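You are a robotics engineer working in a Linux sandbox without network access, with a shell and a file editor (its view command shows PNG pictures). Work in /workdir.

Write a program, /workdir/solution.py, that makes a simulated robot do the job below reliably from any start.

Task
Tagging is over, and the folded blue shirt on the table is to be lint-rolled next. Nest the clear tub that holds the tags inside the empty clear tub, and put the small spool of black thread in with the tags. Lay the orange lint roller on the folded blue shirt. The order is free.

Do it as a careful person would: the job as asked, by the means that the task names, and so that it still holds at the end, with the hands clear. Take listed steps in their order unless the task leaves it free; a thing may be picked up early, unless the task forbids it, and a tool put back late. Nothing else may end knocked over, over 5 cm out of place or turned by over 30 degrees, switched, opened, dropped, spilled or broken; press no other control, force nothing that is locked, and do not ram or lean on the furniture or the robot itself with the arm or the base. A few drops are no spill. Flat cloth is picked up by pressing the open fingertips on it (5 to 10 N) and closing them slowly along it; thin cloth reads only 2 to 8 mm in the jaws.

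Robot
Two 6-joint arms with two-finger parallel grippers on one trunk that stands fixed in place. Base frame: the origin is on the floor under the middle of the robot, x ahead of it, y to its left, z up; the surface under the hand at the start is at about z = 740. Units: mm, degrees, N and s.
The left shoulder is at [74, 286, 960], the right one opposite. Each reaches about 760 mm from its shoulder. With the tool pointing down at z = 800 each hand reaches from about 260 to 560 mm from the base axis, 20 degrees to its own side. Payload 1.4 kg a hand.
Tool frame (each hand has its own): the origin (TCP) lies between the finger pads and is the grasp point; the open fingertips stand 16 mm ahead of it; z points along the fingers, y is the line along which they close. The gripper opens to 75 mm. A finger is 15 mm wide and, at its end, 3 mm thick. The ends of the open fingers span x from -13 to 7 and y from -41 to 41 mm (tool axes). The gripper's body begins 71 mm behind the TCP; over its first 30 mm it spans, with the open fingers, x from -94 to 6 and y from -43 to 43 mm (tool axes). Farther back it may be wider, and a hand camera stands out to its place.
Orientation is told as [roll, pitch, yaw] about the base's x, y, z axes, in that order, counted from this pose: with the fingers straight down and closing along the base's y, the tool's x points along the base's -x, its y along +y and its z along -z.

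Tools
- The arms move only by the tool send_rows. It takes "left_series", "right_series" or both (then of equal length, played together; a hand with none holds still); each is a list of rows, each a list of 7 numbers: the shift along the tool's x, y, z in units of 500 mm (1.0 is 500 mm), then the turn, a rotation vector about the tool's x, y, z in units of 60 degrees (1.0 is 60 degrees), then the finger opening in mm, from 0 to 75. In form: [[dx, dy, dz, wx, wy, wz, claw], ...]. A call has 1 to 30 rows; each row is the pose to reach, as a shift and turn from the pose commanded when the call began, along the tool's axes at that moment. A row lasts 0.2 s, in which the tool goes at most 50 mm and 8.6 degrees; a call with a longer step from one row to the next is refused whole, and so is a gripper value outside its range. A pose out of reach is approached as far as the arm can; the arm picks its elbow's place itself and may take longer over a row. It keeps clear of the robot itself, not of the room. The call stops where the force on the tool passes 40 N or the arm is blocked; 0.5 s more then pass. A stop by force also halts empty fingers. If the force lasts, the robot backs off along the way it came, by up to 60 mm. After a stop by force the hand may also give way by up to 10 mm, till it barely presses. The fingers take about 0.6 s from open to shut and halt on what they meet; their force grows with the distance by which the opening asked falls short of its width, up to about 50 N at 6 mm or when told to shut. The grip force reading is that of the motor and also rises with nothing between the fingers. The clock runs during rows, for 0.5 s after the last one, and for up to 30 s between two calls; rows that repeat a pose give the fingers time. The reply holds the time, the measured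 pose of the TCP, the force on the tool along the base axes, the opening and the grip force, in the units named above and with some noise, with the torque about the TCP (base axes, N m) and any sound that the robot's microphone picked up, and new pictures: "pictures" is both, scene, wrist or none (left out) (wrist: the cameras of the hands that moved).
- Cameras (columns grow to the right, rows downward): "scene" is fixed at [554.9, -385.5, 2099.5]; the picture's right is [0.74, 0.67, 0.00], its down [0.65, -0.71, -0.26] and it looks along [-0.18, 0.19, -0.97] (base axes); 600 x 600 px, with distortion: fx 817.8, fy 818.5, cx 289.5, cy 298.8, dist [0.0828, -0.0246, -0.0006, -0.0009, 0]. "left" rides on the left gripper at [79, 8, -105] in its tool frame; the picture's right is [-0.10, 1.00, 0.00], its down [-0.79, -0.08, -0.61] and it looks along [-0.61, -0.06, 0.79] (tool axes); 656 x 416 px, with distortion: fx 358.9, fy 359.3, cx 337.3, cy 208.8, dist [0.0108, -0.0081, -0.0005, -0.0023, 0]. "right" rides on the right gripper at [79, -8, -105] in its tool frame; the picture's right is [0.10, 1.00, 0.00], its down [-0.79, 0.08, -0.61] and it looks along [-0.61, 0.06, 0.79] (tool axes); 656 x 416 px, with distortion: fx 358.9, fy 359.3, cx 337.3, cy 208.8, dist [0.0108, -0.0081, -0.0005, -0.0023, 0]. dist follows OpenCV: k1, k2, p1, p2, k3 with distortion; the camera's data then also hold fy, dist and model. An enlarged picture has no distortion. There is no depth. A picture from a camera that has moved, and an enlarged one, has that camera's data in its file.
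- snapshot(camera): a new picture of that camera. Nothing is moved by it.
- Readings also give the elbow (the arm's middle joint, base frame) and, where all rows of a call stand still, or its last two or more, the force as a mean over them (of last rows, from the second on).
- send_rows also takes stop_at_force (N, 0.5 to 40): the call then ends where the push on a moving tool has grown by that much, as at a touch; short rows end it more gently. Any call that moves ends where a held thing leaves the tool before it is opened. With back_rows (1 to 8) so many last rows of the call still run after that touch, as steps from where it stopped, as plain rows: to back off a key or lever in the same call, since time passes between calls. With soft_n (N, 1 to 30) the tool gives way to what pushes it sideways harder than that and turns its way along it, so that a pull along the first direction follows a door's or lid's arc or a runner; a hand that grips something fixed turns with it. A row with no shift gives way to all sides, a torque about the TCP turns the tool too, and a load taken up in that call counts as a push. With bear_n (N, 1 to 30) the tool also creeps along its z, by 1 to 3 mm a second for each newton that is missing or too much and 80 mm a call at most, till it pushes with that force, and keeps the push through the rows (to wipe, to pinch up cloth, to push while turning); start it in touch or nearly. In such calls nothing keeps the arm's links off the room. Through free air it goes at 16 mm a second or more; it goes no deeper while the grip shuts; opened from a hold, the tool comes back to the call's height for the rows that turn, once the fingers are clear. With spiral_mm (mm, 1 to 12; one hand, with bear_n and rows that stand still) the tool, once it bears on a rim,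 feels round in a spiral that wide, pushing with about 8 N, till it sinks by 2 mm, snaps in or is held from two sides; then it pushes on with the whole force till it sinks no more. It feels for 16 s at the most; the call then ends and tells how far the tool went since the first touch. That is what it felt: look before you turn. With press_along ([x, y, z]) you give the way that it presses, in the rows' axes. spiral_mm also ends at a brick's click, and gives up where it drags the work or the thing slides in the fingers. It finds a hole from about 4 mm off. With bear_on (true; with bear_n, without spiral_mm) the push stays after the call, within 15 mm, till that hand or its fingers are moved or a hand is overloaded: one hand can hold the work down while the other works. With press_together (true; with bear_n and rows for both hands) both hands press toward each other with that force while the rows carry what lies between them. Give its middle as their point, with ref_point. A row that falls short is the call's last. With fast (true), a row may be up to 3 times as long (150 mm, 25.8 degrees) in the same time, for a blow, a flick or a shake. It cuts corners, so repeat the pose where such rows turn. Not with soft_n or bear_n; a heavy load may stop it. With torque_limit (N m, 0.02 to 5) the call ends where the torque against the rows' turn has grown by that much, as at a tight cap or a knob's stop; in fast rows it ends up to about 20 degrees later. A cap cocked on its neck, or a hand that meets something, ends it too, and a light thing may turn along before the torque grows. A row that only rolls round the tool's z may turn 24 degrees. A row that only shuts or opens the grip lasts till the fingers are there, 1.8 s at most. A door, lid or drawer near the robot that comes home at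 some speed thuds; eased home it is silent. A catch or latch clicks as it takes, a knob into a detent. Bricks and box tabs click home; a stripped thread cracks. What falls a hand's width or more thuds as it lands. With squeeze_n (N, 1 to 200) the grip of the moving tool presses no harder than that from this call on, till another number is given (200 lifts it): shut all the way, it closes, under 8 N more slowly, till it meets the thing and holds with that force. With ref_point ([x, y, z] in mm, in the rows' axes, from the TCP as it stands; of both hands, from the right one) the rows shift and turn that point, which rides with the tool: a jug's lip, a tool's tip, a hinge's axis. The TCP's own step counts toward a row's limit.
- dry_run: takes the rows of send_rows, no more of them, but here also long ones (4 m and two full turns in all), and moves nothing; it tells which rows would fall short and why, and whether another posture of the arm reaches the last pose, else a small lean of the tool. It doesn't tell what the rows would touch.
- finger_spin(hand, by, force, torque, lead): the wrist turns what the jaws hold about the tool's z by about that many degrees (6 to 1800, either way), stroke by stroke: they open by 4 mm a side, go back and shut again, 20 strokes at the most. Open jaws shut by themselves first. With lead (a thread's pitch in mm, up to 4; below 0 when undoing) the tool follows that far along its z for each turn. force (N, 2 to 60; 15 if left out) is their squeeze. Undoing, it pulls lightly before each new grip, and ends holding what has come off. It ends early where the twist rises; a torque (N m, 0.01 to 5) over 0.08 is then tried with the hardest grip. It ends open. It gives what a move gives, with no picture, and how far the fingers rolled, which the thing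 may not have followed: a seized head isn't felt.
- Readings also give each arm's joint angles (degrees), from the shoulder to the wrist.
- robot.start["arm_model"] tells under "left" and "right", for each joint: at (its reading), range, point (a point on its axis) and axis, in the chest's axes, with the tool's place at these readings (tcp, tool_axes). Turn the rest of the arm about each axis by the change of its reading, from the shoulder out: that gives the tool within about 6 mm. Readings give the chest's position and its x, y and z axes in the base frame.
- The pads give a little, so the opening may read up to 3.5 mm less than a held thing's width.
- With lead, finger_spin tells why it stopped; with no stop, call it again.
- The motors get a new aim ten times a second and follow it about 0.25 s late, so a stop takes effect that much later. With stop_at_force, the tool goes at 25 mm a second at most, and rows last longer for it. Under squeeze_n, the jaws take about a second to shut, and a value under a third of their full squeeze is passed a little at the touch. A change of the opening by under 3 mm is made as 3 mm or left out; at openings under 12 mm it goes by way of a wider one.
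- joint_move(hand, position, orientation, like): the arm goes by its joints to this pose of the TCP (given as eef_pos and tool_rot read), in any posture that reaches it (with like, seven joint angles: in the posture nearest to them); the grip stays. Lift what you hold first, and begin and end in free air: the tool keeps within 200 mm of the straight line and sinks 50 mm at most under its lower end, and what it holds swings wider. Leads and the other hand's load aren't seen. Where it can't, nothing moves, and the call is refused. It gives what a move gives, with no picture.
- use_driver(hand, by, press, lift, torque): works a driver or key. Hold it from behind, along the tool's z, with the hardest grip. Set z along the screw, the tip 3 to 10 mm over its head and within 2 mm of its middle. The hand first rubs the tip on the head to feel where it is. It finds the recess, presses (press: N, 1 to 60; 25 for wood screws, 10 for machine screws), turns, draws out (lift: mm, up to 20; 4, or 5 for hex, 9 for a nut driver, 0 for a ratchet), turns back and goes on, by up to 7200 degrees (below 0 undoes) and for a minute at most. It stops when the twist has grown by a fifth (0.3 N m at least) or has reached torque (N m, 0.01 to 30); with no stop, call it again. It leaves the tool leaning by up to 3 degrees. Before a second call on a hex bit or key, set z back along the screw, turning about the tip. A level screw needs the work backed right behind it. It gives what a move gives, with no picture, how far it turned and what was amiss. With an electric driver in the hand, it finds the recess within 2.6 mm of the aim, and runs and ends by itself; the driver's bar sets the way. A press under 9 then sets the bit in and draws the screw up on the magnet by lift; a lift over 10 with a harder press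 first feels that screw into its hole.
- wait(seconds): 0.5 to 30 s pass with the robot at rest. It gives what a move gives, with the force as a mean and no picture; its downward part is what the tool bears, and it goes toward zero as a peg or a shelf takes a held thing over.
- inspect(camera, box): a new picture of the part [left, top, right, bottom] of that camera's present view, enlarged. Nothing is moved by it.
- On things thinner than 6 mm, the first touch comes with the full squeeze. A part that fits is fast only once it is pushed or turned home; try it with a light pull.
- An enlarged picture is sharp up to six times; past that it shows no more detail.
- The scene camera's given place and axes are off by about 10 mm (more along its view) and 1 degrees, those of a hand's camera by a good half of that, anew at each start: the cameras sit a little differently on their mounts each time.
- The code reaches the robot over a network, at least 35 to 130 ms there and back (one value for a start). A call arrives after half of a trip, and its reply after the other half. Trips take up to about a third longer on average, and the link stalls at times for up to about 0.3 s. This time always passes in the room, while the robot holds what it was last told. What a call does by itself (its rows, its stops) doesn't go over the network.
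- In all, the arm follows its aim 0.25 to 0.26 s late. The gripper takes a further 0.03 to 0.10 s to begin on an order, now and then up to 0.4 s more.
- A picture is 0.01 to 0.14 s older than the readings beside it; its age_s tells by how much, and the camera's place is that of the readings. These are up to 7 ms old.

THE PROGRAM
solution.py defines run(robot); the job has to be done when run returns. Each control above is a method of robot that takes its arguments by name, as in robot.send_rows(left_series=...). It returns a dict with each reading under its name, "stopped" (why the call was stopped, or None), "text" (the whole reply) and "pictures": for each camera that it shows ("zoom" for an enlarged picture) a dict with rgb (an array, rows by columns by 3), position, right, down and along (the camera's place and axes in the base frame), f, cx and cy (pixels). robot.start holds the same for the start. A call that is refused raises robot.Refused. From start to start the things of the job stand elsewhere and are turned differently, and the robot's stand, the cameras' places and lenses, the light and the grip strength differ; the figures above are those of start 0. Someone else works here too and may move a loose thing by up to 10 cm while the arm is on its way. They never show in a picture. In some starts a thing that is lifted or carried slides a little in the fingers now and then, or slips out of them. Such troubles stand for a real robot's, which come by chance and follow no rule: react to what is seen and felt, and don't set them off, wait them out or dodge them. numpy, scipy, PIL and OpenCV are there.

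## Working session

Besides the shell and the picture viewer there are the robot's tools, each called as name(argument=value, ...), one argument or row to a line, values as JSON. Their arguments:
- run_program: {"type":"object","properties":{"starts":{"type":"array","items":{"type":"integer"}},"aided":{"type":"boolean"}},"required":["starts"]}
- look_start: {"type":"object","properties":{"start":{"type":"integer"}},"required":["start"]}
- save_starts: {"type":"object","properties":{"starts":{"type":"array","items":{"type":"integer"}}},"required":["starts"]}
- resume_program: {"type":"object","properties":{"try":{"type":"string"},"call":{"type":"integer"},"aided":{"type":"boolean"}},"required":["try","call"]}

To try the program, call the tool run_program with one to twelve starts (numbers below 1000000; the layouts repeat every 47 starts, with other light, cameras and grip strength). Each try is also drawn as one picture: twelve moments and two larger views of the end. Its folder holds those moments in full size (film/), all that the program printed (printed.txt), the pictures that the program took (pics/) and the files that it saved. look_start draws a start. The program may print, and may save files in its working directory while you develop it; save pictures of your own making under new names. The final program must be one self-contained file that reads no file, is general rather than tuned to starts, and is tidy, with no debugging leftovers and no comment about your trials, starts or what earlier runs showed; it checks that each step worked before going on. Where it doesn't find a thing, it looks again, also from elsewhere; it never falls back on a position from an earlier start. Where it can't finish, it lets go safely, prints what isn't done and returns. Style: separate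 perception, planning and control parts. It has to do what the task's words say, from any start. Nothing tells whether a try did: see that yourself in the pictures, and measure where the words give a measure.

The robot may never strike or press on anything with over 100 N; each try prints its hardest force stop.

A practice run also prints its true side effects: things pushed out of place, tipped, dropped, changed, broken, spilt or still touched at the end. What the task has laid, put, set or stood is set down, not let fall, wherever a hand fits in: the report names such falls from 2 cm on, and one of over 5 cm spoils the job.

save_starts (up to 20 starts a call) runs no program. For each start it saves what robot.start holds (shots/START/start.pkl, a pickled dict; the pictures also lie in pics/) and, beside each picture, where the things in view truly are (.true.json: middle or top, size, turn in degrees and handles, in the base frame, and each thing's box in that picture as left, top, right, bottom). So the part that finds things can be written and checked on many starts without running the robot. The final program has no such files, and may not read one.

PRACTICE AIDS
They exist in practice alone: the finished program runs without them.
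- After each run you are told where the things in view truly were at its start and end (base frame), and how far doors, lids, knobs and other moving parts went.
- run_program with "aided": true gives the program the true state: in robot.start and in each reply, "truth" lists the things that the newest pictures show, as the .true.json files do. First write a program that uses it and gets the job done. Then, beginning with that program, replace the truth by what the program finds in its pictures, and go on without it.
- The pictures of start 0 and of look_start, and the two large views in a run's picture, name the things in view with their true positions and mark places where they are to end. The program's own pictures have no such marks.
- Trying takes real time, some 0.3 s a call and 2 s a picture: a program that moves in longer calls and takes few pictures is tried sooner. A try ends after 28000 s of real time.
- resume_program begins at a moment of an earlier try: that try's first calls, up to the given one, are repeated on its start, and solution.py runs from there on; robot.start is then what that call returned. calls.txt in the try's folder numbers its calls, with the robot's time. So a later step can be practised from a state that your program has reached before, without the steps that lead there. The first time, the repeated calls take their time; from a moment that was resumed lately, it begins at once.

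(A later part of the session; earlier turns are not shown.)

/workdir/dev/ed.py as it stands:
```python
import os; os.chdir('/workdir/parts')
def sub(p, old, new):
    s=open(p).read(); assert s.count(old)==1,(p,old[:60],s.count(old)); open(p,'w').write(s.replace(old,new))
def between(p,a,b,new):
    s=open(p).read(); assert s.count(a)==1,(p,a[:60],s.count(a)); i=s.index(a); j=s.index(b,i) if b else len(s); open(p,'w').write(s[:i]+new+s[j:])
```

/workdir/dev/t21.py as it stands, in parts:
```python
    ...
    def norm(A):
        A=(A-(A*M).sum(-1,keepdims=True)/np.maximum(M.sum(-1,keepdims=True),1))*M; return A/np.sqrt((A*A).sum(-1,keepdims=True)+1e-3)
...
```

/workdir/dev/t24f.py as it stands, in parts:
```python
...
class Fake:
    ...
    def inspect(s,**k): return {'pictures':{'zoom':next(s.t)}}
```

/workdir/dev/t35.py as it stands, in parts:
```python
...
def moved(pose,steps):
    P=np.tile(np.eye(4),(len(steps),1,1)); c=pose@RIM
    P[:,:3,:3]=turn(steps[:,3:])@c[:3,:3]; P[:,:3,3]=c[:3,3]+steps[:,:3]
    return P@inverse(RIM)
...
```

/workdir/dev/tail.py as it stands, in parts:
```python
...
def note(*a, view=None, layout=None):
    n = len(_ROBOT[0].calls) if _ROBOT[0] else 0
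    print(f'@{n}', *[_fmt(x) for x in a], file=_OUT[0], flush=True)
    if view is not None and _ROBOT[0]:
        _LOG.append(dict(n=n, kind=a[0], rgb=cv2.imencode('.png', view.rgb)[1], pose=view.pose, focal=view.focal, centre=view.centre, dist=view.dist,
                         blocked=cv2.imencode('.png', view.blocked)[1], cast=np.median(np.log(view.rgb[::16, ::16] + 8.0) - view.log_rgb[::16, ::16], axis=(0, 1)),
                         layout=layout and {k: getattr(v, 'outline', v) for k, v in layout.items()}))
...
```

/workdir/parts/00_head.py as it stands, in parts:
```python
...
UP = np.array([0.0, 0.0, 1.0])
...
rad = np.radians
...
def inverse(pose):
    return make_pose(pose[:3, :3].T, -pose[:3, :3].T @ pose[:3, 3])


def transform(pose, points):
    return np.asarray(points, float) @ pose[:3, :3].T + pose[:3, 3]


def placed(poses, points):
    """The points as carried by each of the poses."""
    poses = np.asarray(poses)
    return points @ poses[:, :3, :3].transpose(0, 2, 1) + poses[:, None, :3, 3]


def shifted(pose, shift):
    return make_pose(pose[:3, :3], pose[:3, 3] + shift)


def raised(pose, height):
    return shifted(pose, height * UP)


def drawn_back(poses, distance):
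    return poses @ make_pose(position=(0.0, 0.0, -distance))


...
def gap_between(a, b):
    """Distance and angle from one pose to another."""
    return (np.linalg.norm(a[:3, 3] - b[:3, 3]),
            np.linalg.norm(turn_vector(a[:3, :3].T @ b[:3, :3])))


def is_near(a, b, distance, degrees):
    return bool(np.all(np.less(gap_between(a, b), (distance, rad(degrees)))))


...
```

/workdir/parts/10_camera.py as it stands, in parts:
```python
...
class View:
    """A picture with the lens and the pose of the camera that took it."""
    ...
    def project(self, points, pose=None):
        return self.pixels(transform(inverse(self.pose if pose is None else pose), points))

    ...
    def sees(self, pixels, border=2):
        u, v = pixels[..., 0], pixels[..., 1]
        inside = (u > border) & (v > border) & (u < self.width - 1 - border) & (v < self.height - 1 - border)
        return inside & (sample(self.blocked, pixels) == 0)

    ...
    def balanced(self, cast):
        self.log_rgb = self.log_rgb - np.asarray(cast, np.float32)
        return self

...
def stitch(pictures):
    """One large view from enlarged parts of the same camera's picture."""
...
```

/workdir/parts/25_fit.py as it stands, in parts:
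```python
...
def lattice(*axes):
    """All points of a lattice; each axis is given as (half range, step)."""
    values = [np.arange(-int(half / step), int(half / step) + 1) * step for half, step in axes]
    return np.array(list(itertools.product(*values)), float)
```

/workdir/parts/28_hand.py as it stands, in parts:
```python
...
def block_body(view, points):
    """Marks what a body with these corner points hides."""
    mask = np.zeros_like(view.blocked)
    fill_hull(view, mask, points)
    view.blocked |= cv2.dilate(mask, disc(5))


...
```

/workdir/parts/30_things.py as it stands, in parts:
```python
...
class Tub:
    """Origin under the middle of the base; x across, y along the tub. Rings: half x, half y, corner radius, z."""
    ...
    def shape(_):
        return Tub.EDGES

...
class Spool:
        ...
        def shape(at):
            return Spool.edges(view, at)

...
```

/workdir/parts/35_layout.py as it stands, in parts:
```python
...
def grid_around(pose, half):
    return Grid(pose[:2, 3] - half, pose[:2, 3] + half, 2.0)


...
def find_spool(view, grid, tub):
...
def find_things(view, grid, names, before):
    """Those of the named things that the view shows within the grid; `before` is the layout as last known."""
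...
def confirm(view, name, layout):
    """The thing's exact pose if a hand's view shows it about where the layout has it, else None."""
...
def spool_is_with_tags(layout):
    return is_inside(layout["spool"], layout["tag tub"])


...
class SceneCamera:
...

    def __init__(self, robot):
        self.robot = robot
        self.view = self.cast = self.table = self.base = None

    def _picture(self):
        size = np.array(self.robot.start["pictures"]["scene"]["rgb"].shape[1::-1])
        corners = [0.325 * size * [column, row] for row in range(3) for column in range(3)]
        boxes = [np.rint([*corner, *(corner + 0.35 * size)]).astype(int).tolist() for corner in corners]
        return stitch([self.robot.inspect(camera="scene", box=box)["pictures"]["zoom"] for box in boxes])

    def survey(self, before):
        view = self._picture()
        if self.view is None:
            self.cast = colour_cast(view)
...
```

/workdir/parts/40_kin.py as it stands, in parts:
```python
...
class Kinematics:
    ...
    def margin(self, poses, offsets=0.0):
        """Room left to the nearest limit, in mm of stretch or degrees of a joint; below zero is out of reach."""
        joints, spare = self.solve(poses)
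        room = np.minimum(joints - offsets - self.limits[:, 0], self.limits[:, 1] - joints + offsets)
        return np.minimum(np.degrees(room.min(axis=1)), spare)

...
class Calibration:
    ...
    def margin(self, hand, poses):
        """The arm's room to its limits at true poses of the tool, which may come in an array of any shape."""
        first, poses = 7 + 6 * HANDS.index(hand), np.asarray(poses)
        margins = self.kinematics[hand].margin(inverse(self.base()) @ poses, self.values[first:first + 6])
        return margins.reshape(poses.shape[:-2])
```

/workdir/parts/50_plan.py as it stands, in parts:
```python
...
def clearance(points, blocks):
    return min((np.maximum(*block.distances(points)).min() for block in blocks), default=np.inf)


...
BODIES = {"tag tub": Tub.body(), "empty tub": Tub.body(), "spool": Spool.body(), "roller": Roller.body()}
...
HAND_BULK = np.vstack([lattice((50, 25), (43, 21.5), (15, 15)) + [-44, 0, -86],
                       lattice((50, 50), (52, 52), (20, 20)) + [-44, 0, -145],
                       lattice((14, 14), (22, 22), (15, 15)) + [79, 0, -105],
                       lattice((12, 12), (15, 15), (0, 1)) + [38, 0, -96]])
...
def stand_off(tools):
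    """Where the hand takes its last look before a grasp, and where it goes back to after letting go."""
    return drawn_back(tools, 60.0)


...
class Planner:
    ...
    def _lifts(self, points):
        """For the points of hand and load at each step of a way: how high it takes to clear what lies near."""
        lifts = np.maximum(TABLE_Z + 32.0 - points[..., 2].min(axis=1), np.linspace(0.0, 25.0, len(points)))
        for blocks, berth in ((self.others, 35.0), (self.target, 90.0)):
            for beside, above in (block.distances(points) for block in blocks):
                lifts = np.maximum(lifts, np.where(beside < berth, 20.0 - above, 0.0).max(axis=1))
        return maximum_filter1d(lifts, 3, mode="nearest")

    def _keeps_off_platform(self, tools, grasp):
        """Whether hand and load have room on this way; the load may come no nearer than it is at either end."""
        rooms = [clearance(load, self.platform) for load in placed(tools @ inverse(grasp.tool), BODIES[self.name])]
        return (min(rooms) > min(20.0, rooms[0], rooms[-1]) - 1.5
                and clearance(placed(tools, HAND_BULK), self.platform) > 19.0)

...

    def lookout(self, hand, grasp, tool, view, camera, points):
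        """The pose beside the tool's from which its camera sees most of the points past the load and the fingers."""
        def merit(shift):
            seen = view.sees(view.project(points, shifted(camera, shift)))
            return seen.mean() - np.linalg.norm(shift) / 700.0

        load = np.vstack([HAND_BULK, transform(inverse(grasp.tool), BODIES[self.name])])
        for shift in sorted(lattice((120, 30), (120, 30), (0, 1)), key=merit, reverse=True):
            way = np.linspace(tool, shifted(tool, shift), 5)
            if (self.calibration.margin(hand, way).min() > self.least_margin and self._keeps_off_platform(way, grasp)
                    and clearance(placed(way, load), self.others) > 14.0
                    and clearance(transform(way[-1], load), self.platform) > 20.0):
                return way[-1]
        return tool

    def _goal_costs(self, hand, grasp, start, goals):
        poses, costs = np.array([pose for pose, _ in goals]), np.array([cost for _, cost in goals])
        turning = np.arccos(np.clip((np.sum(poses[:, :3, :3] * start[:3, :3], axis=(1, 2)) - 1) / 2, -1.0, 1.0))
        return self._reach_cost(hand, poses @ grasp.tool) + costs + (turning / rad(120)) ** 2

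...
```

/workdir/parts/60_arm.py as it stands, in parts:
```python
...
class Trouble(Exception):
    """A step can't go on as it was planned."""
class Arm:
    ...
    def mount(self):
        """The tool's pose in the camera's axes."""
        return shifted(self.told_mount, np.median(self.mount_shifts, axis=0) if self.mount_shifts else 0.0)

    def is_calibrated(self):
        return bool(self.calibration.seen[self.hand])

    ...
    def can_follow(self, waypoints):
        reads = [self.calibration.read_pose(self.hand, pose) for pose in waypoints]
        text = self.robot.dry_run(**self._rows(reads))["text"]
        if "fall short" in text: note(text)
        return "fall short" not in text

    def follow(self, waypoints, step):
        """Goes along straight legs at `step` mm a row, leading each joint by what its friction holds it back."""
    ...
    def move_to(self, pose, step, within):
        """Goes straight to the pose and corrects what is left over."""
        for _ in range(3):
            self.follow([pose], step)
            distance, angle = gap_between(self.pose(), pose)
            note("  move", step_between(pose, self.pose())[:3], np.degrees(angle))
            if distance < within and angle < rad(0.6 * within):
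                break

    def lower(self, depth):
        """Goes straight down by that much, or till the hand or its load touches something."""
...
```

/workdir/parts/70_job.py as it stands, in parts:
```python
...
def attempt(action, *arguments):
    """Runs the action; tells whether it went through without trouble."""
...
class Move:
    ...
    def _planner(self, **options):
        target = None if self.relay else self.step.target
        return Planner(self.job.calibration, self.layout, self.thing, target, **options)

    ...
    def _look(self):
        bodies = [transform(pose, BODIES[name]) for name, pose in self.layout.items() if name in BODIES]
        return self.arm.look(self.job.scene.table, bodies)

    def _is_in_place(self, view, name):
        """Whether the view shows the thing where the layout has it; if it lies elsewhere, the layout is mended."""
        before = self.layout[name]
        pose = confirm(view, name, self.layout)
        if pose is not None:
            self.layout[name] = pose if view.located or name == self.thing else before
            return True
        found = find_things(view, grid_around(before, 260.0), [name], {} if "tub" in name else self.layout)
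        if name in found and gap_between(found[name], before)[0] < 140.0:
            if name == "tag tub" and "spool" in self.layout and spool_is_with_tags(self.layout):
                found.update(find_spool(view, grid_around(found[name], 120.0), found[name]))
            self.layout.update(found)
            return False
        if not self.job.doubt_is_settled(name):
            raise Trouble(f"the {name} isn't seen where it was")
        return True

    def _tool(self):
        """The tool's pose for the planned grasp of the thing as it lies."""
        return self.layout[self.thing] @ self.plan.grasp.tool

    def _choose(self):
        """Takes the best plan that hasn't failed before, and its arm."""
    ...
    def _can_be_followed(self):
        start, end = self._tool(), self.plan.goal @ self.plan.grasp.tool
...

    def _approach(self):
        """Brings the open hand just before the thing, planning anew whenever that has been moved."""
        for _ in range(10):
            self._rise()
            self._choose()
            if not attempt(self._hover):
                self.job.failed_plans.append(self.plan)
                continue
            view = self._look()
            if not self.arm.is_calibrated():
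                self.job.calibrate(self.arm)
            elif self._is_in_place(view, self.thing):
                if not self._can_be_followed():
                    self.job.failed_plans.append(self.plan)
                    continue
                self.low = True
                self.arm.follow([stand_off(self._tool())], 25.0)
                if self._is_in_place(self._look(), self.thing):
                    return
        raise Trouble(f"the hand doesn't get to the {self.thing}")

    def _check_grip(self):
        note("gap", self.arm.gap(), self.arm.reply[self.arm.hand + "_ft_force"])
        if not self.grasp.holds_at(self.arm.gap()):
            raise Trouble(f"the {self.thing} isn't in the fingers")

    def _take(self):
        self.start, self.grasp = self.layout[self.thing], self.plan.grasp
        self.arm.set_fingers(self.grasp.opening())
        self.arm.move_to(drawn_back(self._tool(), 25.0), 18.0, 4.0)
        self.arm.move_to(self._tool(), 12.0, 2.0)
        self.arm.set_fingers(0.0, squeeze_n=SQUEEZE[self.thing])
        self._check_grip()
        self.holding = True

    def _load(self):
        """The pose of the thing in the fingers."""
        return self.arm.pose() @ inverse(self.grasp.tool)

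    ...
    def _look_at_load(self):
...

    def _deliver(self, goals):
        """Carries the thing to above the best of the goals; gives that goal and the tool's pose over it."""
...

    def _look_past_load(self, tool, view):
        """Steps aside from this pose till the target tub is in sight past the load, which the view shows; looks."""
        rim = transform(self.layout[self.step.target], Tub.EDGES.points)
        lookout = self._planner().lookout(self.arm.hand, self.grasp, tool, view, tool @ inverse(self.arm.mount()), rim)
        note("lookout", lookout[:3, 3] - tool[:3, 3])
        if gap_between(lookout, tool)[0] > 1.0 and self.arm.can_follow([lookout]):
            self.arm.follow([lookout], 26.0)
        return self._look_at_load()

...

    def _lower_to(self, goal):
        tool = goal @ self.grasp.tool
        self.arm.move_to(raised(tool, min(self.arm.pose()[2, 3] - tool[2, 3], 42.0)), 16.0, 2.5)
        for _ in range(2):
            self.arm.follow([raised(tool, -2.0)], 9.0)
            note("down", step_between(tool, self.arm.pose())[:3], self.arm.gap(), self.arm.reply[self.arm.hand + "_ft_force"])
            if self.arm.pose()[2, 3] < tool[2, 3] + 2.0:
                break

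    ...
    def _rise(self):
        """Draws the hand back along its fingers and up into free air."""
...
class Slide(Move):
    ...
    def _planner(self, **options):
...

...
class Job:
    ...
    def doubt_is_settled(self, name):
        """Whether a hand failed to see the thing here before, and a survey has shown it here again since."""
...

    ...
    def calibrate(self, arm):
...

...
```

View /workdir/view/a.png

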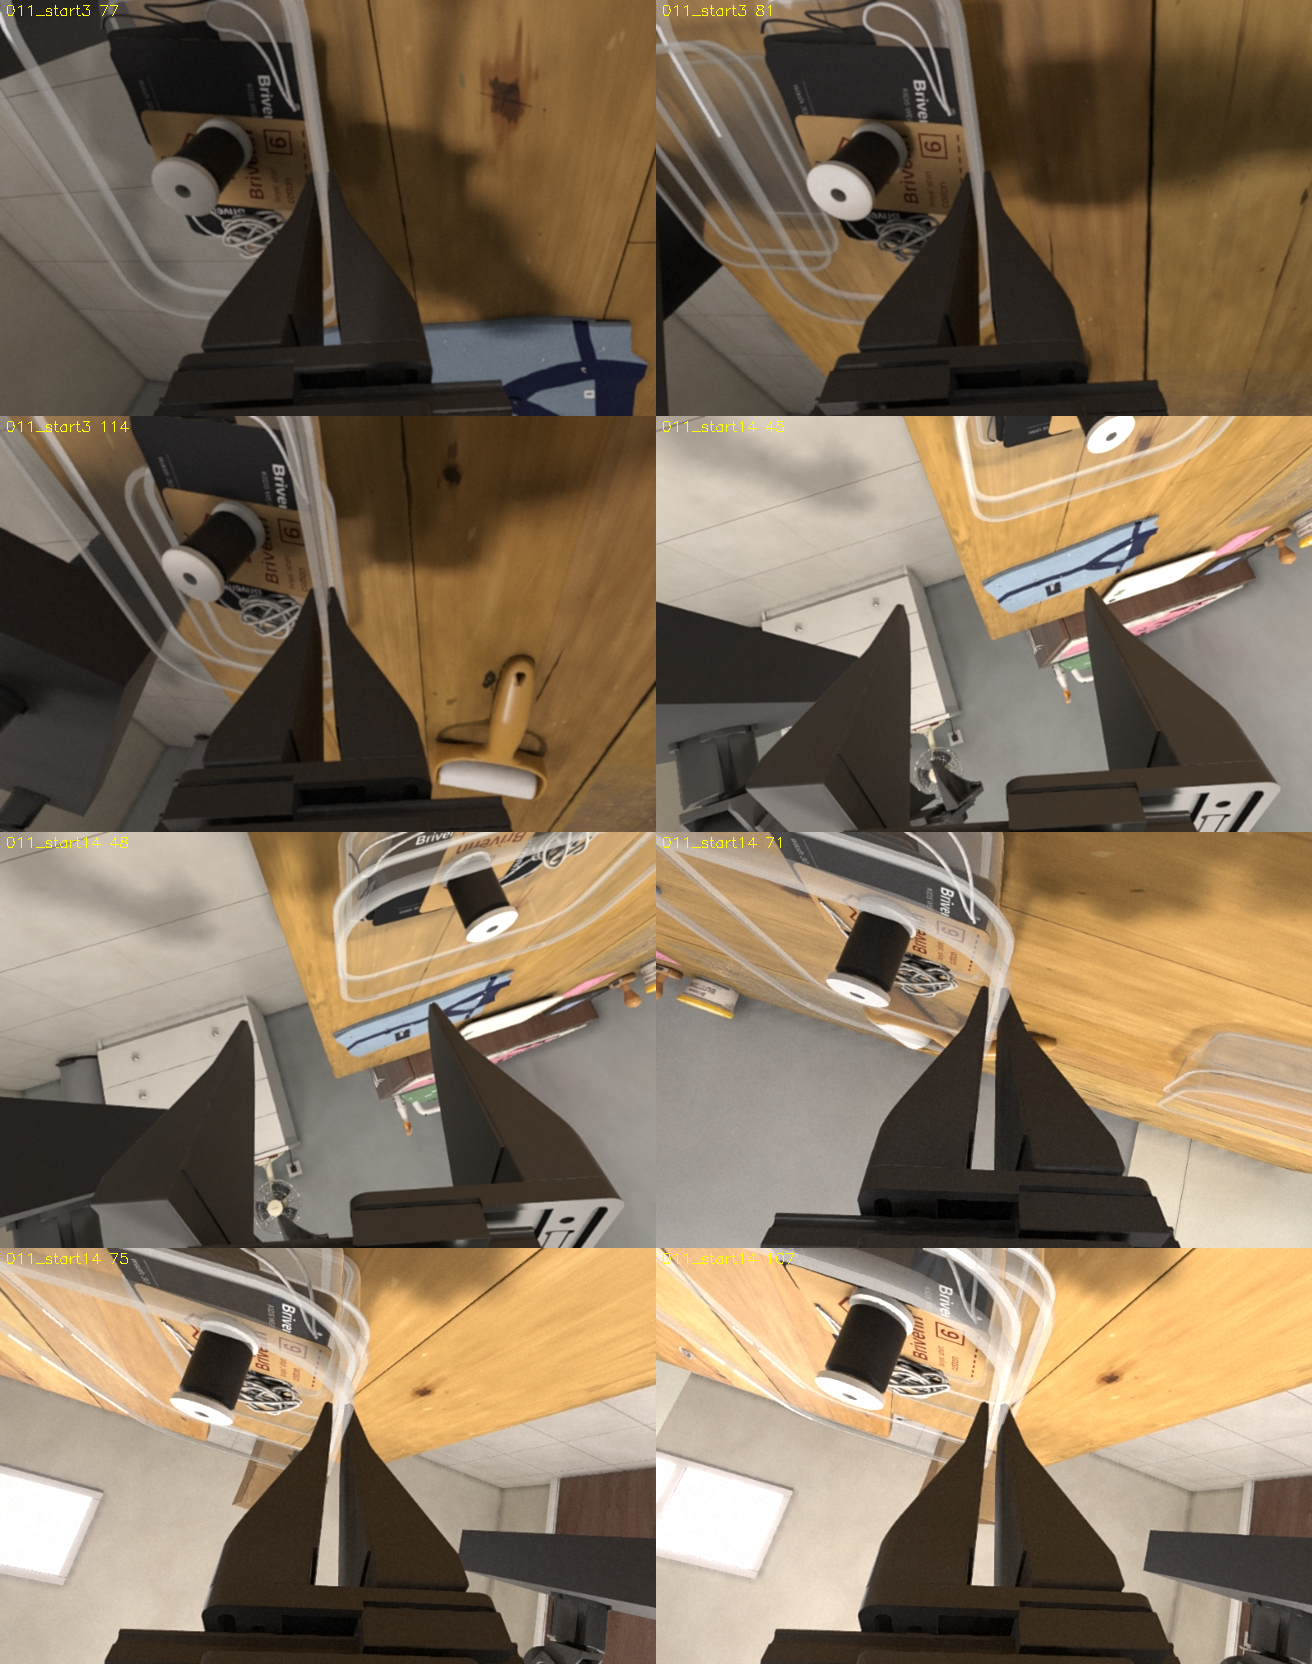

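```bash
cd /workdir/dev; python3 - <<'E'
from ed import *
# scene glance
sub('35_layout.py','''    def _picture(self):
        size = np.array(self.robot.start["pictures"]["scene"]["rgb"].shape[1::-1])
        corners = [0.325 * size * [column, row] for row in range(3) for column in range(3)]
        boxes = [np.rint([*corner, *(corner + 0.35 * size)]).astype(int).tolist() for corner in corners]
        return stitch([self.robot.inspect(camera="scene", box=box)["pictures"]["zoom"] for box in boxes])

    def survey(self, before):
        view = self._picture()
''','''    def _enlarged(self, corner):
        """A part of the picture; its upper left corner is given in shares of the whole."""
        corner = np.clip(corner, 0.0, 1.0 - self.PART)
        box = np.rint([corner * self.size, (corner + self.PART) * self.size]).astype(int)
        return self.robot.inspect(camera="scene", box=box.ravel().tolist())["pictures"]["zoom"]

    def glance(self, pose):
        """An enlarged view of what lies round this pose."""
        view = View(self._enlarged(self.lens.project(pose[:3, 3], self.view.pose) / self.size - self.PART / 2))
        view.pose, view.located = self.view.pose, True
        return view.balanced(self.cast)

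    def survey(self, before):
        view = stitch([self._enlarged(corner) for corner in itertools.product(np.linspace(0.0, 1.0 - self.PART, 3), repeat=2)])
''')
sub('35_layout.py','''    def __init__(self, robot):
        self.robot = robot
        self.view =''','''    PART = 0.35

    def __init__(self, robot):
        self.robot, self.lens = robot, View(robot.start["pictures"]["scene"])
        self.size = np.array([self.lens.width, self.lens.height])
        self.view =''')
# lookout
between('50_plan.py','    def lookout(','    def _goal_costs','''    def lookout(self, hand, grasp, tool, view, camera, points):
        """A way from the tool's pose, up and aside, to where its camera sees most of the points past the load."""
        def merit(shift):
            seen = view.sees(view.project(points, shifted(camera, shift)))
            return seen.mean() - np.linalg.norm(shift[:2]) / 700.0

        load, above = np.vstack([HAND_BULK, transform(inverse(grasp.tool), BODIES[self.name])]), raised(tool, 12.0)
        for shift in sorted(lattice((150, 30), (150, 30), (0, 1)) + 12.0 * UP, key=merit, reverse=True):
            way = np.linspace(above, shifted(tool, shift), 5)
            if (self.calibration.margin(hand, way).min() > self.least_margin and self._keeps_off_platform(way, grasp)
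                    and clearance(placed(way, load), self.others) > 20.0
                    and clearance(transform(way[-1], load), self.platform) > 20.0):
                return [above, way[-1]] if shift[:2].any() else []
        return []

''')
sub('50_plan.py','np.where(beside < berth, 20.0 - above, 0.0)','np.where(beside < berth, 25.0 - above, 0.0)')
# arm
sub('60_arm.py','''        """Goes straight to the pose and corrects what is left over."""''','''        """Goes straight to the pose and corrects what is left over; tells how far off the tool still is."""''')
sub('60_arm.py','''            if distance < within and angle < rad(0.6 * within):
                break
''','''            if distance < within and angle < rad(0.6 * within):
                break
        return distance
''')
# job
between('70_job.py','    def _is_in_place(','    def _tool(','''    def _is_in_place(self, views, name):
        """Whether the first view that shows the thing has it where the layout does; if not, the layout is mended."""
        before = self.layout[name]
        for view in views:
            pose = confirm(view, name, self.layout)
            if pose is not None:
                self.layout[name] = pose if view.located or name == self.thing else before
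                return True
            found = find_things(view, grid_around(before, 260.0), [name], {} if "tub" in name else self.layout)
            if name in found and gap_between(found[name], before)[0] < 140.0:
                if name == "tag tub" and "spool" in self.layout and spool_is_with_tags(self.layout):
                    found.update(find_spool(view, grid_around(found[name], 120.0), found[name]))
                note("moved", name, found[name][:3, 3] - before[:3, 3])
                self.layout.update(found)
                return False
        if not self.job.doubt_is_settled(name):
            raise Trouble(f"the {name} isn't seen where it was")
        return True

''')
between('70_job.py','    def _approach(','    def _check_grip','''    def _line_up(self):
        """Goes to the stand-off, by sight; tells whether the thing still lies where the plan has it."""
        self.low = True
        for _ in range(3):
            self.arm.follow([stand_off(self._tool())], 25.0)
            if not self._is_in_place([self._look()], self.thing):
                return False
            if is_near(self.arm.pose(), stand_off(self._tool()), 7.0, 3.0):
                break
        return True

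    def _approach(self):
        """Brings the open hand just before the thing, planning anew whenever that has been moved."""
        for _ in range(10):
            self._rise()
            self._choose()
            if not attempt(self._hover):
                self.job.failed_plans.append(self.plan)
                continue
            view = self._look()
            if not self.arm.is_calibrated():
                self.job.calibrate(self.arm)
            elif self._is_in_place([view], self.thing):
                if not self._can_be_followed():
                    self.job.failed_plans.append(self.plan)
                elif self._line_up():
                    return
        raise Trouble(f"the hand doesn't get to the {self.thing}")

''')
sub('70_job.py','''        self.arm.move_to(drawn_back(self._tool(), 25.0), 18.0, 4.0)
        self.arm.move_to(self._tool(), 12.0, 2.0)
''','''        for back, step, within in ((35.0, 18.0, 4.0), (0.0, 12.0, 2.0)):
            if self.arm.move_to(drawn_back(self._tool(), back), step, within) > 7.0:
                raise Trouble(f"something holds the hand off the {self.thing}")
''')
between('70_job.py','    def _look_past_load(','    def _lower_to','''    def _glance_at(self, name):
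        view = self.job.scene.glance(self.layout[name])
        block_body(view, transform(self._load(), BODIES[self.thing]))
        note("look", "scene", view=view)
        return view

    def _views_of_target(self, tool, view):
        """Views of the target tub: from beside the tool's pose over it, then from back where the load came from."""
        target = self.step.target
        rim = transform(self.layout[target], Tub.EDGES.points)
        way = self._planner().lookout(self.arm.hand, self.grasp, tool, view, tool @ inverse(self.arm.mount()), rim)
        note("lookout", way and way[-1][:3, 3] - tool[:3, 3])
        if way and self.arm.can_follow(way):
            self.arm.follow(way, 26.0)
        yield self._look_at_load()
        yield self._glance_at(target)
        self._deliver([(self.start, 0.0)])
        yield self._glance_at(target)

    def _carry(self):
        """Brings the thing over its goal, and follows a tub that has been moved meanwhile; gives the goal."""
        view, target = self._look_at_load(), self.step.target
        if self.relay or target == "shirt":
            return self._deliver([(self.plan.goal, 0.0)] if self.relay else self.step.goals(self.layout))[0]
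        for _ in range(3):
            goal, tool = self._deliver(self.step.goals(self.layout))
            goal_in_target = inverse(self.layout[target]) @ goal
            if self._is_in_place(self._views_of_target(tool, view), target):
                others = [(pose, cost + 5.0) for pose, cost in self.step.goals(self.layout)]
                return self._deliver([(self.layout[target] @ goal_in_target, 0.0)] + others)[0]
        raise Trouble(f"the {target} doesn't stay in place")

''')
E
cd ..; ./build.sh; cat dev/t15.py; cd dev; time python3 t15.py 2>&1 | tail -50
```

```text
2354 solution.py
from lay import *
import sys
for s in ([int(a) for a in sys.argv[1:]] or range(40)):
    st=load(s); C=Calibration({h:Kinematics(st,h) for h in HANDS}); L=true_layout(s); line=f'{s:2d}'; t=time.time()
    for S in STEPS:
        n,tg=S.thing,S.target
        if tg in BODIES and Planner(C,L,tg,None).is_caught(L[tg]):
            P=SlidePlanner(C,L,tg,None); p=next(P.plans(L[tg],nearby_goals(tg,L[tg],P.platform,lambda x:np.ones(len(x),bool))),None)
            print('slide',p and (p.hand,p.cost,p.goal[:3,3]-L[tg][:3,3],np.degrees(gap_between(p.goal,L[tg])[1]),clearance(transform(p.goal,BODIES[tg]),P.platform),p.path[0][:3,3]))
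            L[tg]=p.goal
        P=Planner(C,L,n,tg); p=next(P.plans(L[n],S.goals(L)),None)
        if p is None: line+=f' | {n[:3]} NONE {L[n][:2,3].round()} {np.degrees(yaw_of(L[n])):.0f}'; continue
        T0=L[n]@p.grasp.tool; T1=p.goal@p.grasp.tool
        line+=f' | {n[:3]} {p.hand[0]} c{p.cost:4.1f} w{p.grasp.width:2.0f} tilt{np.degrees(np.arccos(min(1,-T0[2,2]))):3.0f} m{C.margin(p.hand,T0):3.0f}{C.margin(p.hand,T1):3.0f} z{max(q[2,3] for q in p.path)-T0[2,3]:4.0f}'
        L[n]=p.goal
    if 'NONE' in line or s in (1,2,3,4,7,9,10,12,14,16,26,31,37,38) or sys.argv[1:]: print(line,'%.1fs'%(time.time()-t))
 1 | spo r c 0.1 w28 tilt  8 m 31 21 z  77 | tag l c 6.7 w 6 tilt 34 m 71 28 z  76 | rol r c 1.8 w26 tilt 24 m 28 71 z  32 0.7s
 2 | spo l c 0.0 w28 tilt  0 m 54 48 z  77 | tag l c 0.0 w 6 tilt 13 m 54 43 z  76 | rol l c 3.2 w26 tilt 41 m 54 30 z  32 0.8s
slide ('left', np.float64(4.794109453930005), array([32., 28.,  0.]), np.float64(25.0), np.float64(12.477981278628494), array([230.3, 488.7, 795.8]))
 3 | spo l c 0.0 w28 tilt  0 m 31 54 z  77 | tag l c 0.0 w 6 tilt 13 m 31 24 z  76 | rol l c 3.3 w26 tilt 41 m 41 27 z  32 2.0s
 4 | spo r c 3.3 w28 tilt  8 m  4 22 z  78 | tag l c 0.2 w 6 tilt 13 m 55 47 z  76 | rol r c 7.0 w 5 tilt 24 m 31 36 z  32 0.6s
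 7 | spo r c 0.0 w28 tilt  0 m 48 40 z  77 | tag l c 0.8 w 6 tilt 21 m 42 33 z  77 | rol r c 8.2 w 5 tilt 40 m 42 41 z  32 0.5s
 9 | spo r c 0.0 w28 tilt  0 m 56 39 z  77 | tag l c 4.3 w 6 tilt 42 m 59 32 z  76 | rol r c 1.2 w26 tilt  0 m 29 34 z  32 0.7s
10 | spo r c 0.0 w28 tilt  0 m 54 31 z  77 | tag l c 1.1 w 6 tilt 15 m 38 56 z  76 | rol NONE [612. -28.] 25 0.6s
12 | spo r c 0.0 w28 tilt  0 m 48 55 z  77 | tag r c 0.4 w 6 tilt 13 m 44 34 z  76 | rol r c 3.7 w26 tilt 32 m 27 48 z  32 0.6s
14 | spo r c 0.0 w28 tilt  0 m 32 36 z  77 | tag l c 7.8 w 6 tilt 42 m 73 36 z  76 | rol r c 4.2 w26 tilt 44 m 18 45 z  32 0.4s
16 | spo r c 0.0 w28 tilt  0 m 56 38 z  77 | tag l c 3.4 w 6 tilt 15 m  5 26 z  76 | rol r c 4.4 w26 tilt 45 m 26 52 z  32 0.5s
26 | spo r c 0.0 w28 tilt  0 m 55 32 z  77 | tag l c 0.7 w 6 tilt 15 m 41 21 z  76 | rol r c 8.1 w 5 tilt 40 m 27 35 z  32 0.6s
31 | spo l c 0.0 w28 tilt  0 m 45 53 z  77 | tag l c 0.0 w 6 tilt 13 m 50 50 z  77 | rol l c 5.3 w26 tilt 54 m 49 26 z  32 0.7s
37 | spo r c 0.0 w28 tilt  0 m 49 44 z  77 | tag l c 0.4 w 6 tilt 13 m 52 30 z  76 | rol r c 7.4 w 5 tilt 32 m 57 27 z  32 0.6s
38 | spo r c 0.0 w28 tilt  0 m 54 35 z  77 | tag l c 4.3 w 6 tilt 42 m 63 35 z  76 | rol r c 8.0 w 5 tilt 40 m 27 55 z  32 0.5s
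real	0m29.440s
user	0m29.336s
sys	0m0.118s
```

run_program(
  starts=[12,9,26,31,38,16,5,6],
)

```text
start 12: the program ran to its end; ended at 158 s after 115 calls; force stops 0; side effects: none; picture: runs/012_start12/film.png
truly, at the start (base frame, mm): tag tub middle [309.0, -130.0, 765.0], turned -55.0 degrees; lower plastic tub top [467.0, 143.0, 742.0], turned -132.0 degrees; thread spool middle [318.0, -285.0, 761.0], turned -6.0 degrees; tag tub top [309.0, -130.0, 742.0], turned -55.0 degrees; lint roller middle [634.0, -90.0, 763.0], turned 178.0 degrees; folded blue shirt middle [403.0, -481.0, 742.0], its own corners [[510.0, -436.0, 741.0], [518.0, -489.0, 741.0], [484.0, -393.0, 742.0], [508.0, -538.0, 743.0]], 30% lying open; hank of tag string middle [349.0, -90.0, 753.0]; length of tag string middle [263.0, -169.0, 744.0]; strung brown hang tag middle [318.0, -123.0, 747.0], turned -149.0 degrees; strung black hang tag middle [291.0, -143.0, 747.0], turned 31.0 degrees; tag string middle [257.0, -133.0, 746.0]; bare black tag card middle [306.0, -146.0, 743.0], turned -54.0 degrees; bare black tag card middle [330.0, -129.0, 746.0], turned -56.0 degrees; bare black tag card middle [311.0, -142.0, 745.0], turned -54.0 degrees; bare black tag card middle [331.0, -128.0, 745.0], turned -52.0 degrees; tag string middle [358.0, -134.0, 748.0]
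truly, at the end (base frame, mm): tag tub middle [464.0, 139.0, 781.0], turned -132.0 degrees; lower plastic tub top [465.0, 141.0, 742.0], turned -132.0 degrees; thread spool middle [462.0, 132.0, 785.0], turned -86.0 degrees; tag tub top [464.0, 139.0, 758.0], turned -132.0 degrees; lint roller middle [409.0, -482.0, 766.0], turned 119.0 degrees; folded blue shirt middle [404.0, -483.0, 742.0], its own corners [[510.0, -437.0, 741.0], [519.0, -490.0, 741.0], [483.0, -394.0, 742.0], [509.0, -539.0, 743.0]], 29% lying open; sticky roll middle [334.0, -523.0, 766.0], turned to -46.8 degrees (shut 0.0, open 360.0); shirt button middle [352.0, -493.0, 744.0], turned -79.0 degrees
truly, parts that move: sticky roll turns from 0 (shut) to 360 (open) degrees: -5.9 at the start, -46.8 to -5.9 on the way, -46.8 at the end
The job is done.
real 580 s, cpu 79 s

start 9: the program ran to its end; ended at 276 s after 197 calls; force stops 0; side effects: none; picture: runs/012_start9/film.png
truly, at the start (base frame, mm): tag tub middle [398.0, -80.0, 765.0], turned 96.0 degrees; lower plastic tub top [540.0, 156.0, 742.0], turned -148.0 degrees; thread spool middle [339.0, -184.0, 761.0], turned -113.0 degrees; tag tub top [398.0, -80.0, 742.0], turned 96.0 degrees; lint roller middle [517.0, -240.0, 763.0], turned -90.0 degrees; folded blue shirt middle [453.0, -481.0, 742.0], its own corners [[560.0, -437.0, 741.0], [568.0, -489.0, 741.0], [534.0, -393.0, 742.0], [558.0, -538.0, 743.0]], 30% lying open; hank of tag string middle [344.0, -95.0, 753.0]; strung brown hang tag middle [387.0, -81.0, 747.0], turned 1.0 degrees; bare black tag card middle [380.0, -70.0, 746.0], turned 95.0 degrees; bare black tag card middle [378.0, -71.0, 745.0], turned 98.0 degrees;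 tag string middle [358.0, -53.0, 748.0]; tag string middle [445.0, -104.0, 746.0]; strung black hang tag middle [420.0, -78.0, 747.0], turned -179.0 degrees; bare black tag card middle [409.0, -67.0, 743.0], turned 96.0 degrees; shirt button middle [400.0, -489.0, 744.0], turned -81.0 degrees; length of tag string middle [457.0, -68.0, 744.0]
truly, at the end (base frame, mm): tag tub middle [546.0, 157.0, 781.0], turned 31.0 degrees; lower plastic tub top [545.0, 158.0, 742.0], turned -148.0 degrees; thread spool middle [542.0, 167.0, 785.0], turned -173.0 degrees; tag tub top [546.0, 157.0, 758.0], turned 31.0 degrees; lint roller middle [464.0, -477.0, 767.0], turned -120.0 degrees; folded blue shirt middle [455.0, -481.0, 742.0], its own corners [[560.0, -435.0, 741.0], [569.0, -488.0, 741.0], [535.0, -392.0, 742.0], [560.0, -536.0, 743.0]], 29% lying open; shirt button middle [404.0, -490.0, 744.0], turned -82.0 degrees; sticky roll middle [538.0, -520.0, 768.0], turned to -212.9 degrees (shut 0.0, open 360.0)
truly, parts that move: sticky roll turns from 0 (shut) to 360 (open) degrees: -5.9 at the start, -212.9 to -5.9 on the way, -212.9 at the end; kitchen scale tare button slides from 0 (shut) to 2 (open) mm: -0 at the start, -0 to -0 on the way, -0 at the end
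Trouble: the roller isn't seen where it was.
The job is done.
real 1132 s, cpu 126 s

start 26: the program ran to its end; ended at 152 s after 113 calls; force stops 0; side effects: none; picture: runs/012_start26/film.png
truly, at the start (base frame, mm): tag tub middle [450.0, -90.0, 765.0], turned -90.0 degrees; lower plastic tub top [411.0, 234.0, 742.0], turned -2.0 degrees; thread spool middle [317.0, -115.0, 761.0], turned 52.0 degrees; tag tub top [450.0, -90.0, 742.0], turned -90.0 degrees; lint roller middle [710.0, -52.0, 763.0], turned 148.0 degrees; folded blue shirt middle [453.0, -481.0, 742.0], its own corners [[560.0, -437.0, 741.0], [568.0, -489.0, 741.0], [534.0, -393.0, 742.0], [558.0, -538.0, 743.0]], 30% lying open; length of tag string middle [390.0, -95.0, 744.0]; tag string middle [405.0, -61.0, 746.0]; strung black hang tag middle [427.0, -90.0, 747.0], turned -5.0 degrees; bare black tag card middle [438.0, -102.0, 743.0], turned -90.0 degrees; bare black tag card middle [444.0, -102.0, 745.0], turned -90.0 degrees; bare black tag card middle [467.0, -102.0, 746.0], turned -91.0 degrees; tag string middle [487.0, -122.0, 748.0]; strung brown hang tag middle [461.0, -90.0, 747.0], turned 175.0 degrees; lower plastic tub middle [411.0, 234.0, 765.0], turned -2.0 degrees; hank of tag string middle [505.0, -81.0, 753.0]
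truly, at the end (base frame, mm): tag tub middle [408.0, 232.0, 781.0], turned -3.0 degrees; lower plastic tub top [409.0, 232.0, 742.0], turned -3.0 degrees; thread spool middle [409.0, 233.0, 785.0], turned 139.0 degrees; tag tub top [408.0, 232.0, 758.0], turned -3.0 degrees; lint roller middle [460.0, -473.0, 765.0], turned 107.0 degrees; folded blue shirt middle [453.0, -483.0, 742.0], its own corners [[558.0, -437.0, 741.0], [569.0, -490.0, 741.0], [533.0, -394.0, 742.0], [559.0, -539.0, 743.0]], 29% lying open; sticky roll middle [378.0, -499.0, 767.0], turned to 12.2 degrees (shut 0.0, open 360.0); shirt button middle [401.0, -494.0, 744.0], turned -79.0 degrees; hank of tag string middle [399.0, 286.0, 769.0]
truly, parts that move: sticky roll turns from 0 (shut) to 360 (open) degrees: -5.9 at the start, -5.9 to 26.6 on the way, 12.2 at the end
The job is done.
real 591 s, cpu 70 s

start 31: the program ran to its end; ended at 145 s after 106 calls; force stops 0; side effects: none; picture: runs/012_start31/film.png
truly, at the start (base frame, mm): tag tub middle [371.0, 298.0, 765.0], turned 128.0 degrees; lower plastic tub top [310.0, 493.0, 742.0], turned 154.0 degrees; thread spool middle [414.0, 162.0, 761.0], turned -63.0 degrees; tag tub top [371.0, 298.0, 742.0], turned 128.0 degrees; lint roller middle [570.0, 231.0, 763.0], turned -45.0 degrees; folded blue shirt middle [696.0, 16.0, 742.0], its own corners [[740.0, 123.0, 741.0], [783.0, 92.0, 741.0], [691.0, 136.0, 742.0], [810.0, 50.0, 743.0]], 30% lying open; hank of tag string middle [333.0, 257.0, 753.0]; tag string middle [323.0, 300.0, 748.0]; bare black tag card middle [351.0, 296.0, 746.0], turned 127.0 degrees; bare black tag card middle [349.0, 295.0, 745.0], turned 130.0 degrees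; strung brown hang tag middle [362.0, 291.0, 747.0], turned 33.0 degrees; bare black tag card middle [374.0, 314.0, 743.0], turned 128.0 degrees; strung black hang tag middle [389.0, 312.0, 747.0], turned -147.0 degrees; tag string middle [424.0, 303.0, 746.0]; length of tag string middle [416.0, 339.0, 744.0]; lower plastic tub middle [310.0, 493.0, 765.0], turned 154.0 degrees
truly, at the end (base frame, mm): tag tub middle [310.0, 493.0, 781.0], turned 153.0 degrees; lower plastic tub top [310.0, 493.0, 742.0], turned 153.0 degrees; thread spool middle [308.0, 495.0, 785.0], turned -44.0 degrees; tag tub top [310.0, 493.0, 758.0], turned 153.0 degrees; lint roller middle [687.0, 40.0, 765.0], turned -36.0 degrees; folded blue shirt middle [701.0, 13.0, 742.0], its own corners [[751.0, 114.0, 741.0], [790.0, 83.0, 741.0], [705.0, 131.0, 742.0], [817.0, 35.0, 743.0]], 29% lying open; tag string middle [266.0, 474.0, 764.0]; bare black tag card middle [292.0, 483.0, 762.0], turned 152.0 degrees; bare black tag card middle [305.0, 509.0, 759.0], turned 154.0 degrees; bare black tag card middle [291.0, 481.0, 761.0], turned 156.0 degrees; length of tag string middle [325.0, 556.0, 760.0]; strung black hang tag middle [320.0, 513.0, 763.0], turned -121.0 degrees; strung brown hang tag middle [305.0, 483.0, 763.0], turned 58.0 degrees; lower plastic tub middle [310.0, 493.0, 765.0], turned 153.0 degrees; hank of tag string middle [295.0, 440.0, 769.0]; tag string middle [355.0, 521.0, 762.0]
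truly, parts that move: sticky roll turns from 0 (shut) to 360 (open) degrees: -5.9 at the start, -22.9 to 31.4 on the way, -2.5 at the end; kitchen scale tare button slides from 0 (shut) to 2 (open) mm: -0 at the start, -0 to -0 on the way, -0 at the end
The job is done.
real 607 s, cpu 74 s

start 38: the program ran to its end; ended at 161 s after 123 calls; force stops 0; side effects: none; picture: runs/012_start38/film.png
truly, at the start (base frame, mm): tag tub middle [466.0, -179.0, 765.0], turned -86.0 degrees; lower plastic tub top [538.0, 119.0, 742.0], turned -148.0 degrees; thread spool middle [321.0, -188.0, 761.0], turned -37.0 degrees; tag tub top [466.0, -179.0, 742.0], turned -86.0 degrees; lint roller middle [704.0, -174.0, 763.0], turned 97.0 degrees; folded blue shirt middle [453.0, -531.0, 742.0], its own corners [[560.0, -487.0, 741.0], [568.0, -539.0, 741.0], [534.0, -443.0, 742.0], [558.0, -588.0, 743.0]], 30% lying open; length of tag string middle [406.0, -189.0, 744.0]; shirt button middle [400.0, -539.0, 744.0], turned -81.0 degrees; strung black hang tag middle [443.0, -181.0, 747.0], turned -1.0 degrees; bare black tag card middle [455.0, -191.0, 743.0], turned -86.0 degrees; bare black tag card middle [461.0, -191.0, 745.0], turned -86.0 degrees; tag string middle [419.0, -154.0, 746.0]; bare black tag card middle [484.0, -189.0, 746.0], turned -87.0 degrees; strung brown hang tag middle [477.0, -178.0, 747.0], turned 179.0 degrees; bare black tag card middle [486.0, -189.0, 745.0], turned -84.0 degrees; tag string middle [505.0, -208.0, 748.0]
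truly, at the end (base frame, mm): tag tub middle [541.0, 115.0, 781.0], turned -148.0 degrees; lower plastic tub top [541.0, 116.0, 742.0], turned -147.0 degrees; thread spool middle [539.0, 115.0, 785.0], turned -94.0 degrees; tag tub top [541.0, 115.0, 758.0], turned -148.0 degrees; lint roller middle [459.0, -528.0, 765.0], turned 103.0 degrees; folded blue shirt middle [453.0, -531.0, 742.0], its own corners [[560.0, -487.0, 741.0], [568.0, -539.0, 741.0], [534.0, -443.0, 742.0], [558.0, -588.0, 743.0]], 30% lying open; sticky roll middle [376.0, -547.0, 767.0], turned to 3.0 degrees (shut 0.0, open 360.0); shirt button middle [400.0, -539.0, 744.0], turned -81.0 degrees
truly, parts that move: sticky roll turns from 0 (shut) to 360 (open) degrees: -5.9 at the start, -5.9 to 9.3 on the way, 3 at the end
The job is done.
real 630 s, cpu 82 s

start 16: the program ran to its end; ended at 173 s after 123 calls; force stops 0; side effects: none; picture: runs/012_start16/film.png
truly, at the start (base frame, mm): tag tub middle [407.0, -70.0, 765.0], turned 159.0 degrees; lower plastic tub top [569.0, 214.0, 742.0], turned 131.0 degrees; thread spool middle [360.0, -272.0, 761.0], turned -141.0 degrees; tag tub top [407.0, -70.0, 742.0], turned 159.0 degrees; lint roller middle [675.0, -39.0, 763.0], turned -176.0 degrees; folded blue shirt middle [503.0, -481.0, 742.0], its own corners [[610.0, -437.0, 741.0], [618.0, -489.0, 741.0], [584.0, -393.0, 742.0], [608.0, -538.0, 743.0]], 30% lying open; length of tag string middle [423.0, -12.0, 744.0]; tag string middle [365.0, -94.0, 748.0]; bare black tag card middle [401.0, -55.0, 743.0], turned 160.0 degrees; strung black hang tag middle [415.0, -49.0, 747.0], turned -115.0 degrees; bare black tag card middle [390.0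, -82.0, 746.0], turned 158.0 degrees; bare black tag card middle [390.0, -84.0, 745.0], turned 161.0 degrees; strung brown hang tag middle [403.0, -81.0, 747.0], turned 64.0 degrees; hank of tag string middle [396.0, -125.0, 753.0]; tag string middle [449.0, -38.0, 746.0]; lower plastic tub middle [569.0, 214.0, 765.0], turned 131.0 degrees
truly, at the end (base frame, mm): tag tub middle [563.0, 207.0, 781.0], turned 131.0 degrees; lower plastic tub top [564.0, 206.0, 742.0], turned 131.0 degrees; thread spool middle [562.0, 211.0, 785.0], turned -173.0 degrees; tag tub top [563.0, 207.0, 758.0], turned 131.0 degrees; lint roller middle [506.0, -483.0, 766.0], turned 116.0 degrees; folded blue shirt middle [503.0, -481.0, 742.0], its own corners [[610.0, -437.0, 741.0], [618.0, -489.0, 741.0], [584.0, -393.0, 742.0], [608.0, -538.0, 743.0]], 30% lying open; sticky roll middle [429.0, -520.0, 767.0], turned to -226.4 degrees (shut 0.0, open 360.0); shirt button middle [451.0, -490.0, 744.0], turned -80.0 degrees
truly, parts that move: sticky roll turns from 0 (shut) to 360 (open) degrees: -6 at the start, -226.4 to -6 on the way, -226.4 at the end
Trouble: the roller isn't seen where it was.
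The job is done.
real 566 s, cpu 87 s

start 5: the program ran to its end; ended at 218 s after 163 calls; force stops 0; side effects: none; picture: runs/012_start5/film.png
truly, at the start (base frame, mm): tag tub middle [406.0, -64.0, 765.0], turned 94.0 degrees; lower plastic tub top [374.0, 131.0, 742.0], turned -164.0 degrees; thread spool middle [325.0, -233.0, 761.0], turned -99.0 degrees; tag tub top [406.0, -64.0, 742.0], turned 94.0 degrees; lint roller middle [467.0, -240.0, 763.0], turned -90.0 degrees; folded blue shirt middle [403.0, -481.0, 742.0], its own corners [[510.0, -437.0, 741.0], [518.0, -489.0, 741.0], [484.0, -393.0, 742.0], [508.0, -538.0, 743.0]], 30% lying open; shirt button middle [350.0, -489.0, 744.0], turned -81.0 degrees; lower plastic tub middle [374.0, 131.0, 765.0], turned -164.0 degrees; hank of tag string middle [352.0, -77.0, 753.0]; shirt button middle [447.0, -474.0, 746.0], turned -81.0 degrees; sticky roll middle [552.0, -240.0, 763.0], turned to -5.9 degrees (shut 0.0, open 360.0); strung brown hang tag middle [395.0, -65.0, 747.0], turned -1.0 degrees; bare black tag card middle [388.0, -54.0, 746.0], turned 93.0 degrees; bare black tag card middle [386.0, -54.0, 745.0], turned 96.0 degrees; tag string middle [453.0, -89.0, 746.0]; tag string middle [367.0, -36.0, 748.0]
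truly, at the end (base frame, mm): tag tub middle [374.0, 132.0, 781.0], turned 15.0 degrees; lower plastic tub top [374.0, 131.0, 742.0], turned -164.0 degrees; thread spool middle [378.0, 136.0, 785.0], turned -174.0 degrees; tag tub top [374.0, 132.0, 758.0], turned 15.0 degrees; lint roller middle [402.0, -484.0, 767.0], turned -120.0 degrees; folded blue shirt middle [404.0, -481.0, 742.0], its own corners [[510.0, -437.0, 741.0], [518.0, -489.0, 741.0], [485.0, -393.0, 742.0], [508.0, -538.0, 743.0]], 29% lying open; shirt button middle [352.0, -490.0, 744.0], turned -81.0 degrees; sticky roll middle [476.0, -527.0, 768.0], turned to -194.4 degrees (shut 0.0, open 360.0)
truly, parts that move: sticky roll turns from 0 (shut) to 360 (open) degrees: -5.9 at the start, -194.4 to -5.9 on the way, -194.4 at the end; kitchen scale tare button slides from 0 (shut) to 2 (open) mm: -0 at the start, -0 to -0 on the way, -0 at the end
The job is done.
real 809 s, cpu 103 s

start 6: the program ran to its end; ended at 403 s after 248 calls; force stops 0; side effects: tag tub tipped; spare tub was pushed out of place; black tag string was pushed out of place; string hank was pushed out of place; picture: runs/012_start6/film.png
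truly, at the start (base frame, mm): tag tub middle [341.0, -116.0, 765.0], turned 165.0 degrees; lower plastic tub top [509.0, 107.0, 742.0], turned -161.0 degrees; thread spool middle [295.0, -395.0, 761.0], turned -170.0 degrees; tag tub top [341.0, -116.0, 742.0], turned 165.0 degrees; lint roller middle [516.0, -244.0, 763.0], turned -179.0 degrees; folded blue shirt middle [403.0, -531.0, 742.0], its own corners [[510.0, -487.0, 741.0], [518.0, -539.0, 741.0], [484.0, -443.0, 742.0], [508.0, -588.0, 743.0]], 30% lying open; length of tag string middle [351.0, -56.0, 744.0]; strung black hang tag middle [347.0, -94.0, 747.0], turned -109.0 degrees; bare black tag card middle [333.0, -102.0, 743.0], turned 166.0 degrees; bare black tag card middle [331.0, -107.0, 745.0], turned 165.0 degrees; tag string middle [380.0, -80.0, 746.0]; strung brown hang tag middle [338.0, -127.0, 747.0], turned 70.0 degrees; bare black tag card middle [326.0, -130.0, 746.0], turned 164.0 degrees; bare black tag card middle [325.0, -132.0, 745.0], turned 168.0 degrees; tag string middle [301.0, -144.0, 748.0]; hank of tag string middle [336.0, -171.0, 753.0]
truly, at the end (base frame, mm): tag tub middle [442.0, 118.0, 793.0], turned -161.0 degrees; lower plastic tub top [436.0, 303.0, 742.0], turned -172.0 degrees; thread spool middle [598.0, 76.0, 754.0], turned 75.0 degrees; tag tub top [422.0, 111.0, 785.0], turned -161.0 degrees; lint roller middle [393.0, -520.0, 766.0], turned 101.0 degrees; folded blue shirt middle [402.0, -532.0, 742.0], its own corners [[509.0, -486.0, 741.0], [518.0, -539.0, 741.0], [482.0, -443.0, 742.0], [508.0, -587.0, 743.0]], 29% lying open; sticky roll middle [309.0, -537.0, 767.0], turned to -529.5 degrees (shut 0.0, open 360.0); shirt button middle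 [350.0, -543.0, 744.0], turned -79.0 degrees; lower plastic tub middle [436.0, 303.0, 765.0], turned -172.0 degrees
truly, parts that move: sticky roll turns from 0 (shut) to 360 (open) degrees: -5.9 at the start, -529.5 to -5.9 on the way, -529.5 at the end; kitchen scale tare button slides from 0 (shut) to 2 (open) mm: -0 at the start, -0 to -0 on the way, -0 at the end
Trouble: the left arm stopped: stopped in row 4 (left hand): the held thing left the tool; the commanded pose is now the measured one.
Trouble: the right arm stopped: out of reach.
Trouble: the right arm stopped: out of reach.
Trouble: the tag tub isn't seen where it was.
Trouble: the tag tub isn't in the fingers.
Not done, or not seen to be done: put the spool in with the tags.
Not done, or not seen to be done: nest the tag tub in the empty tub.
real 1227 s, cpu 239 s
```

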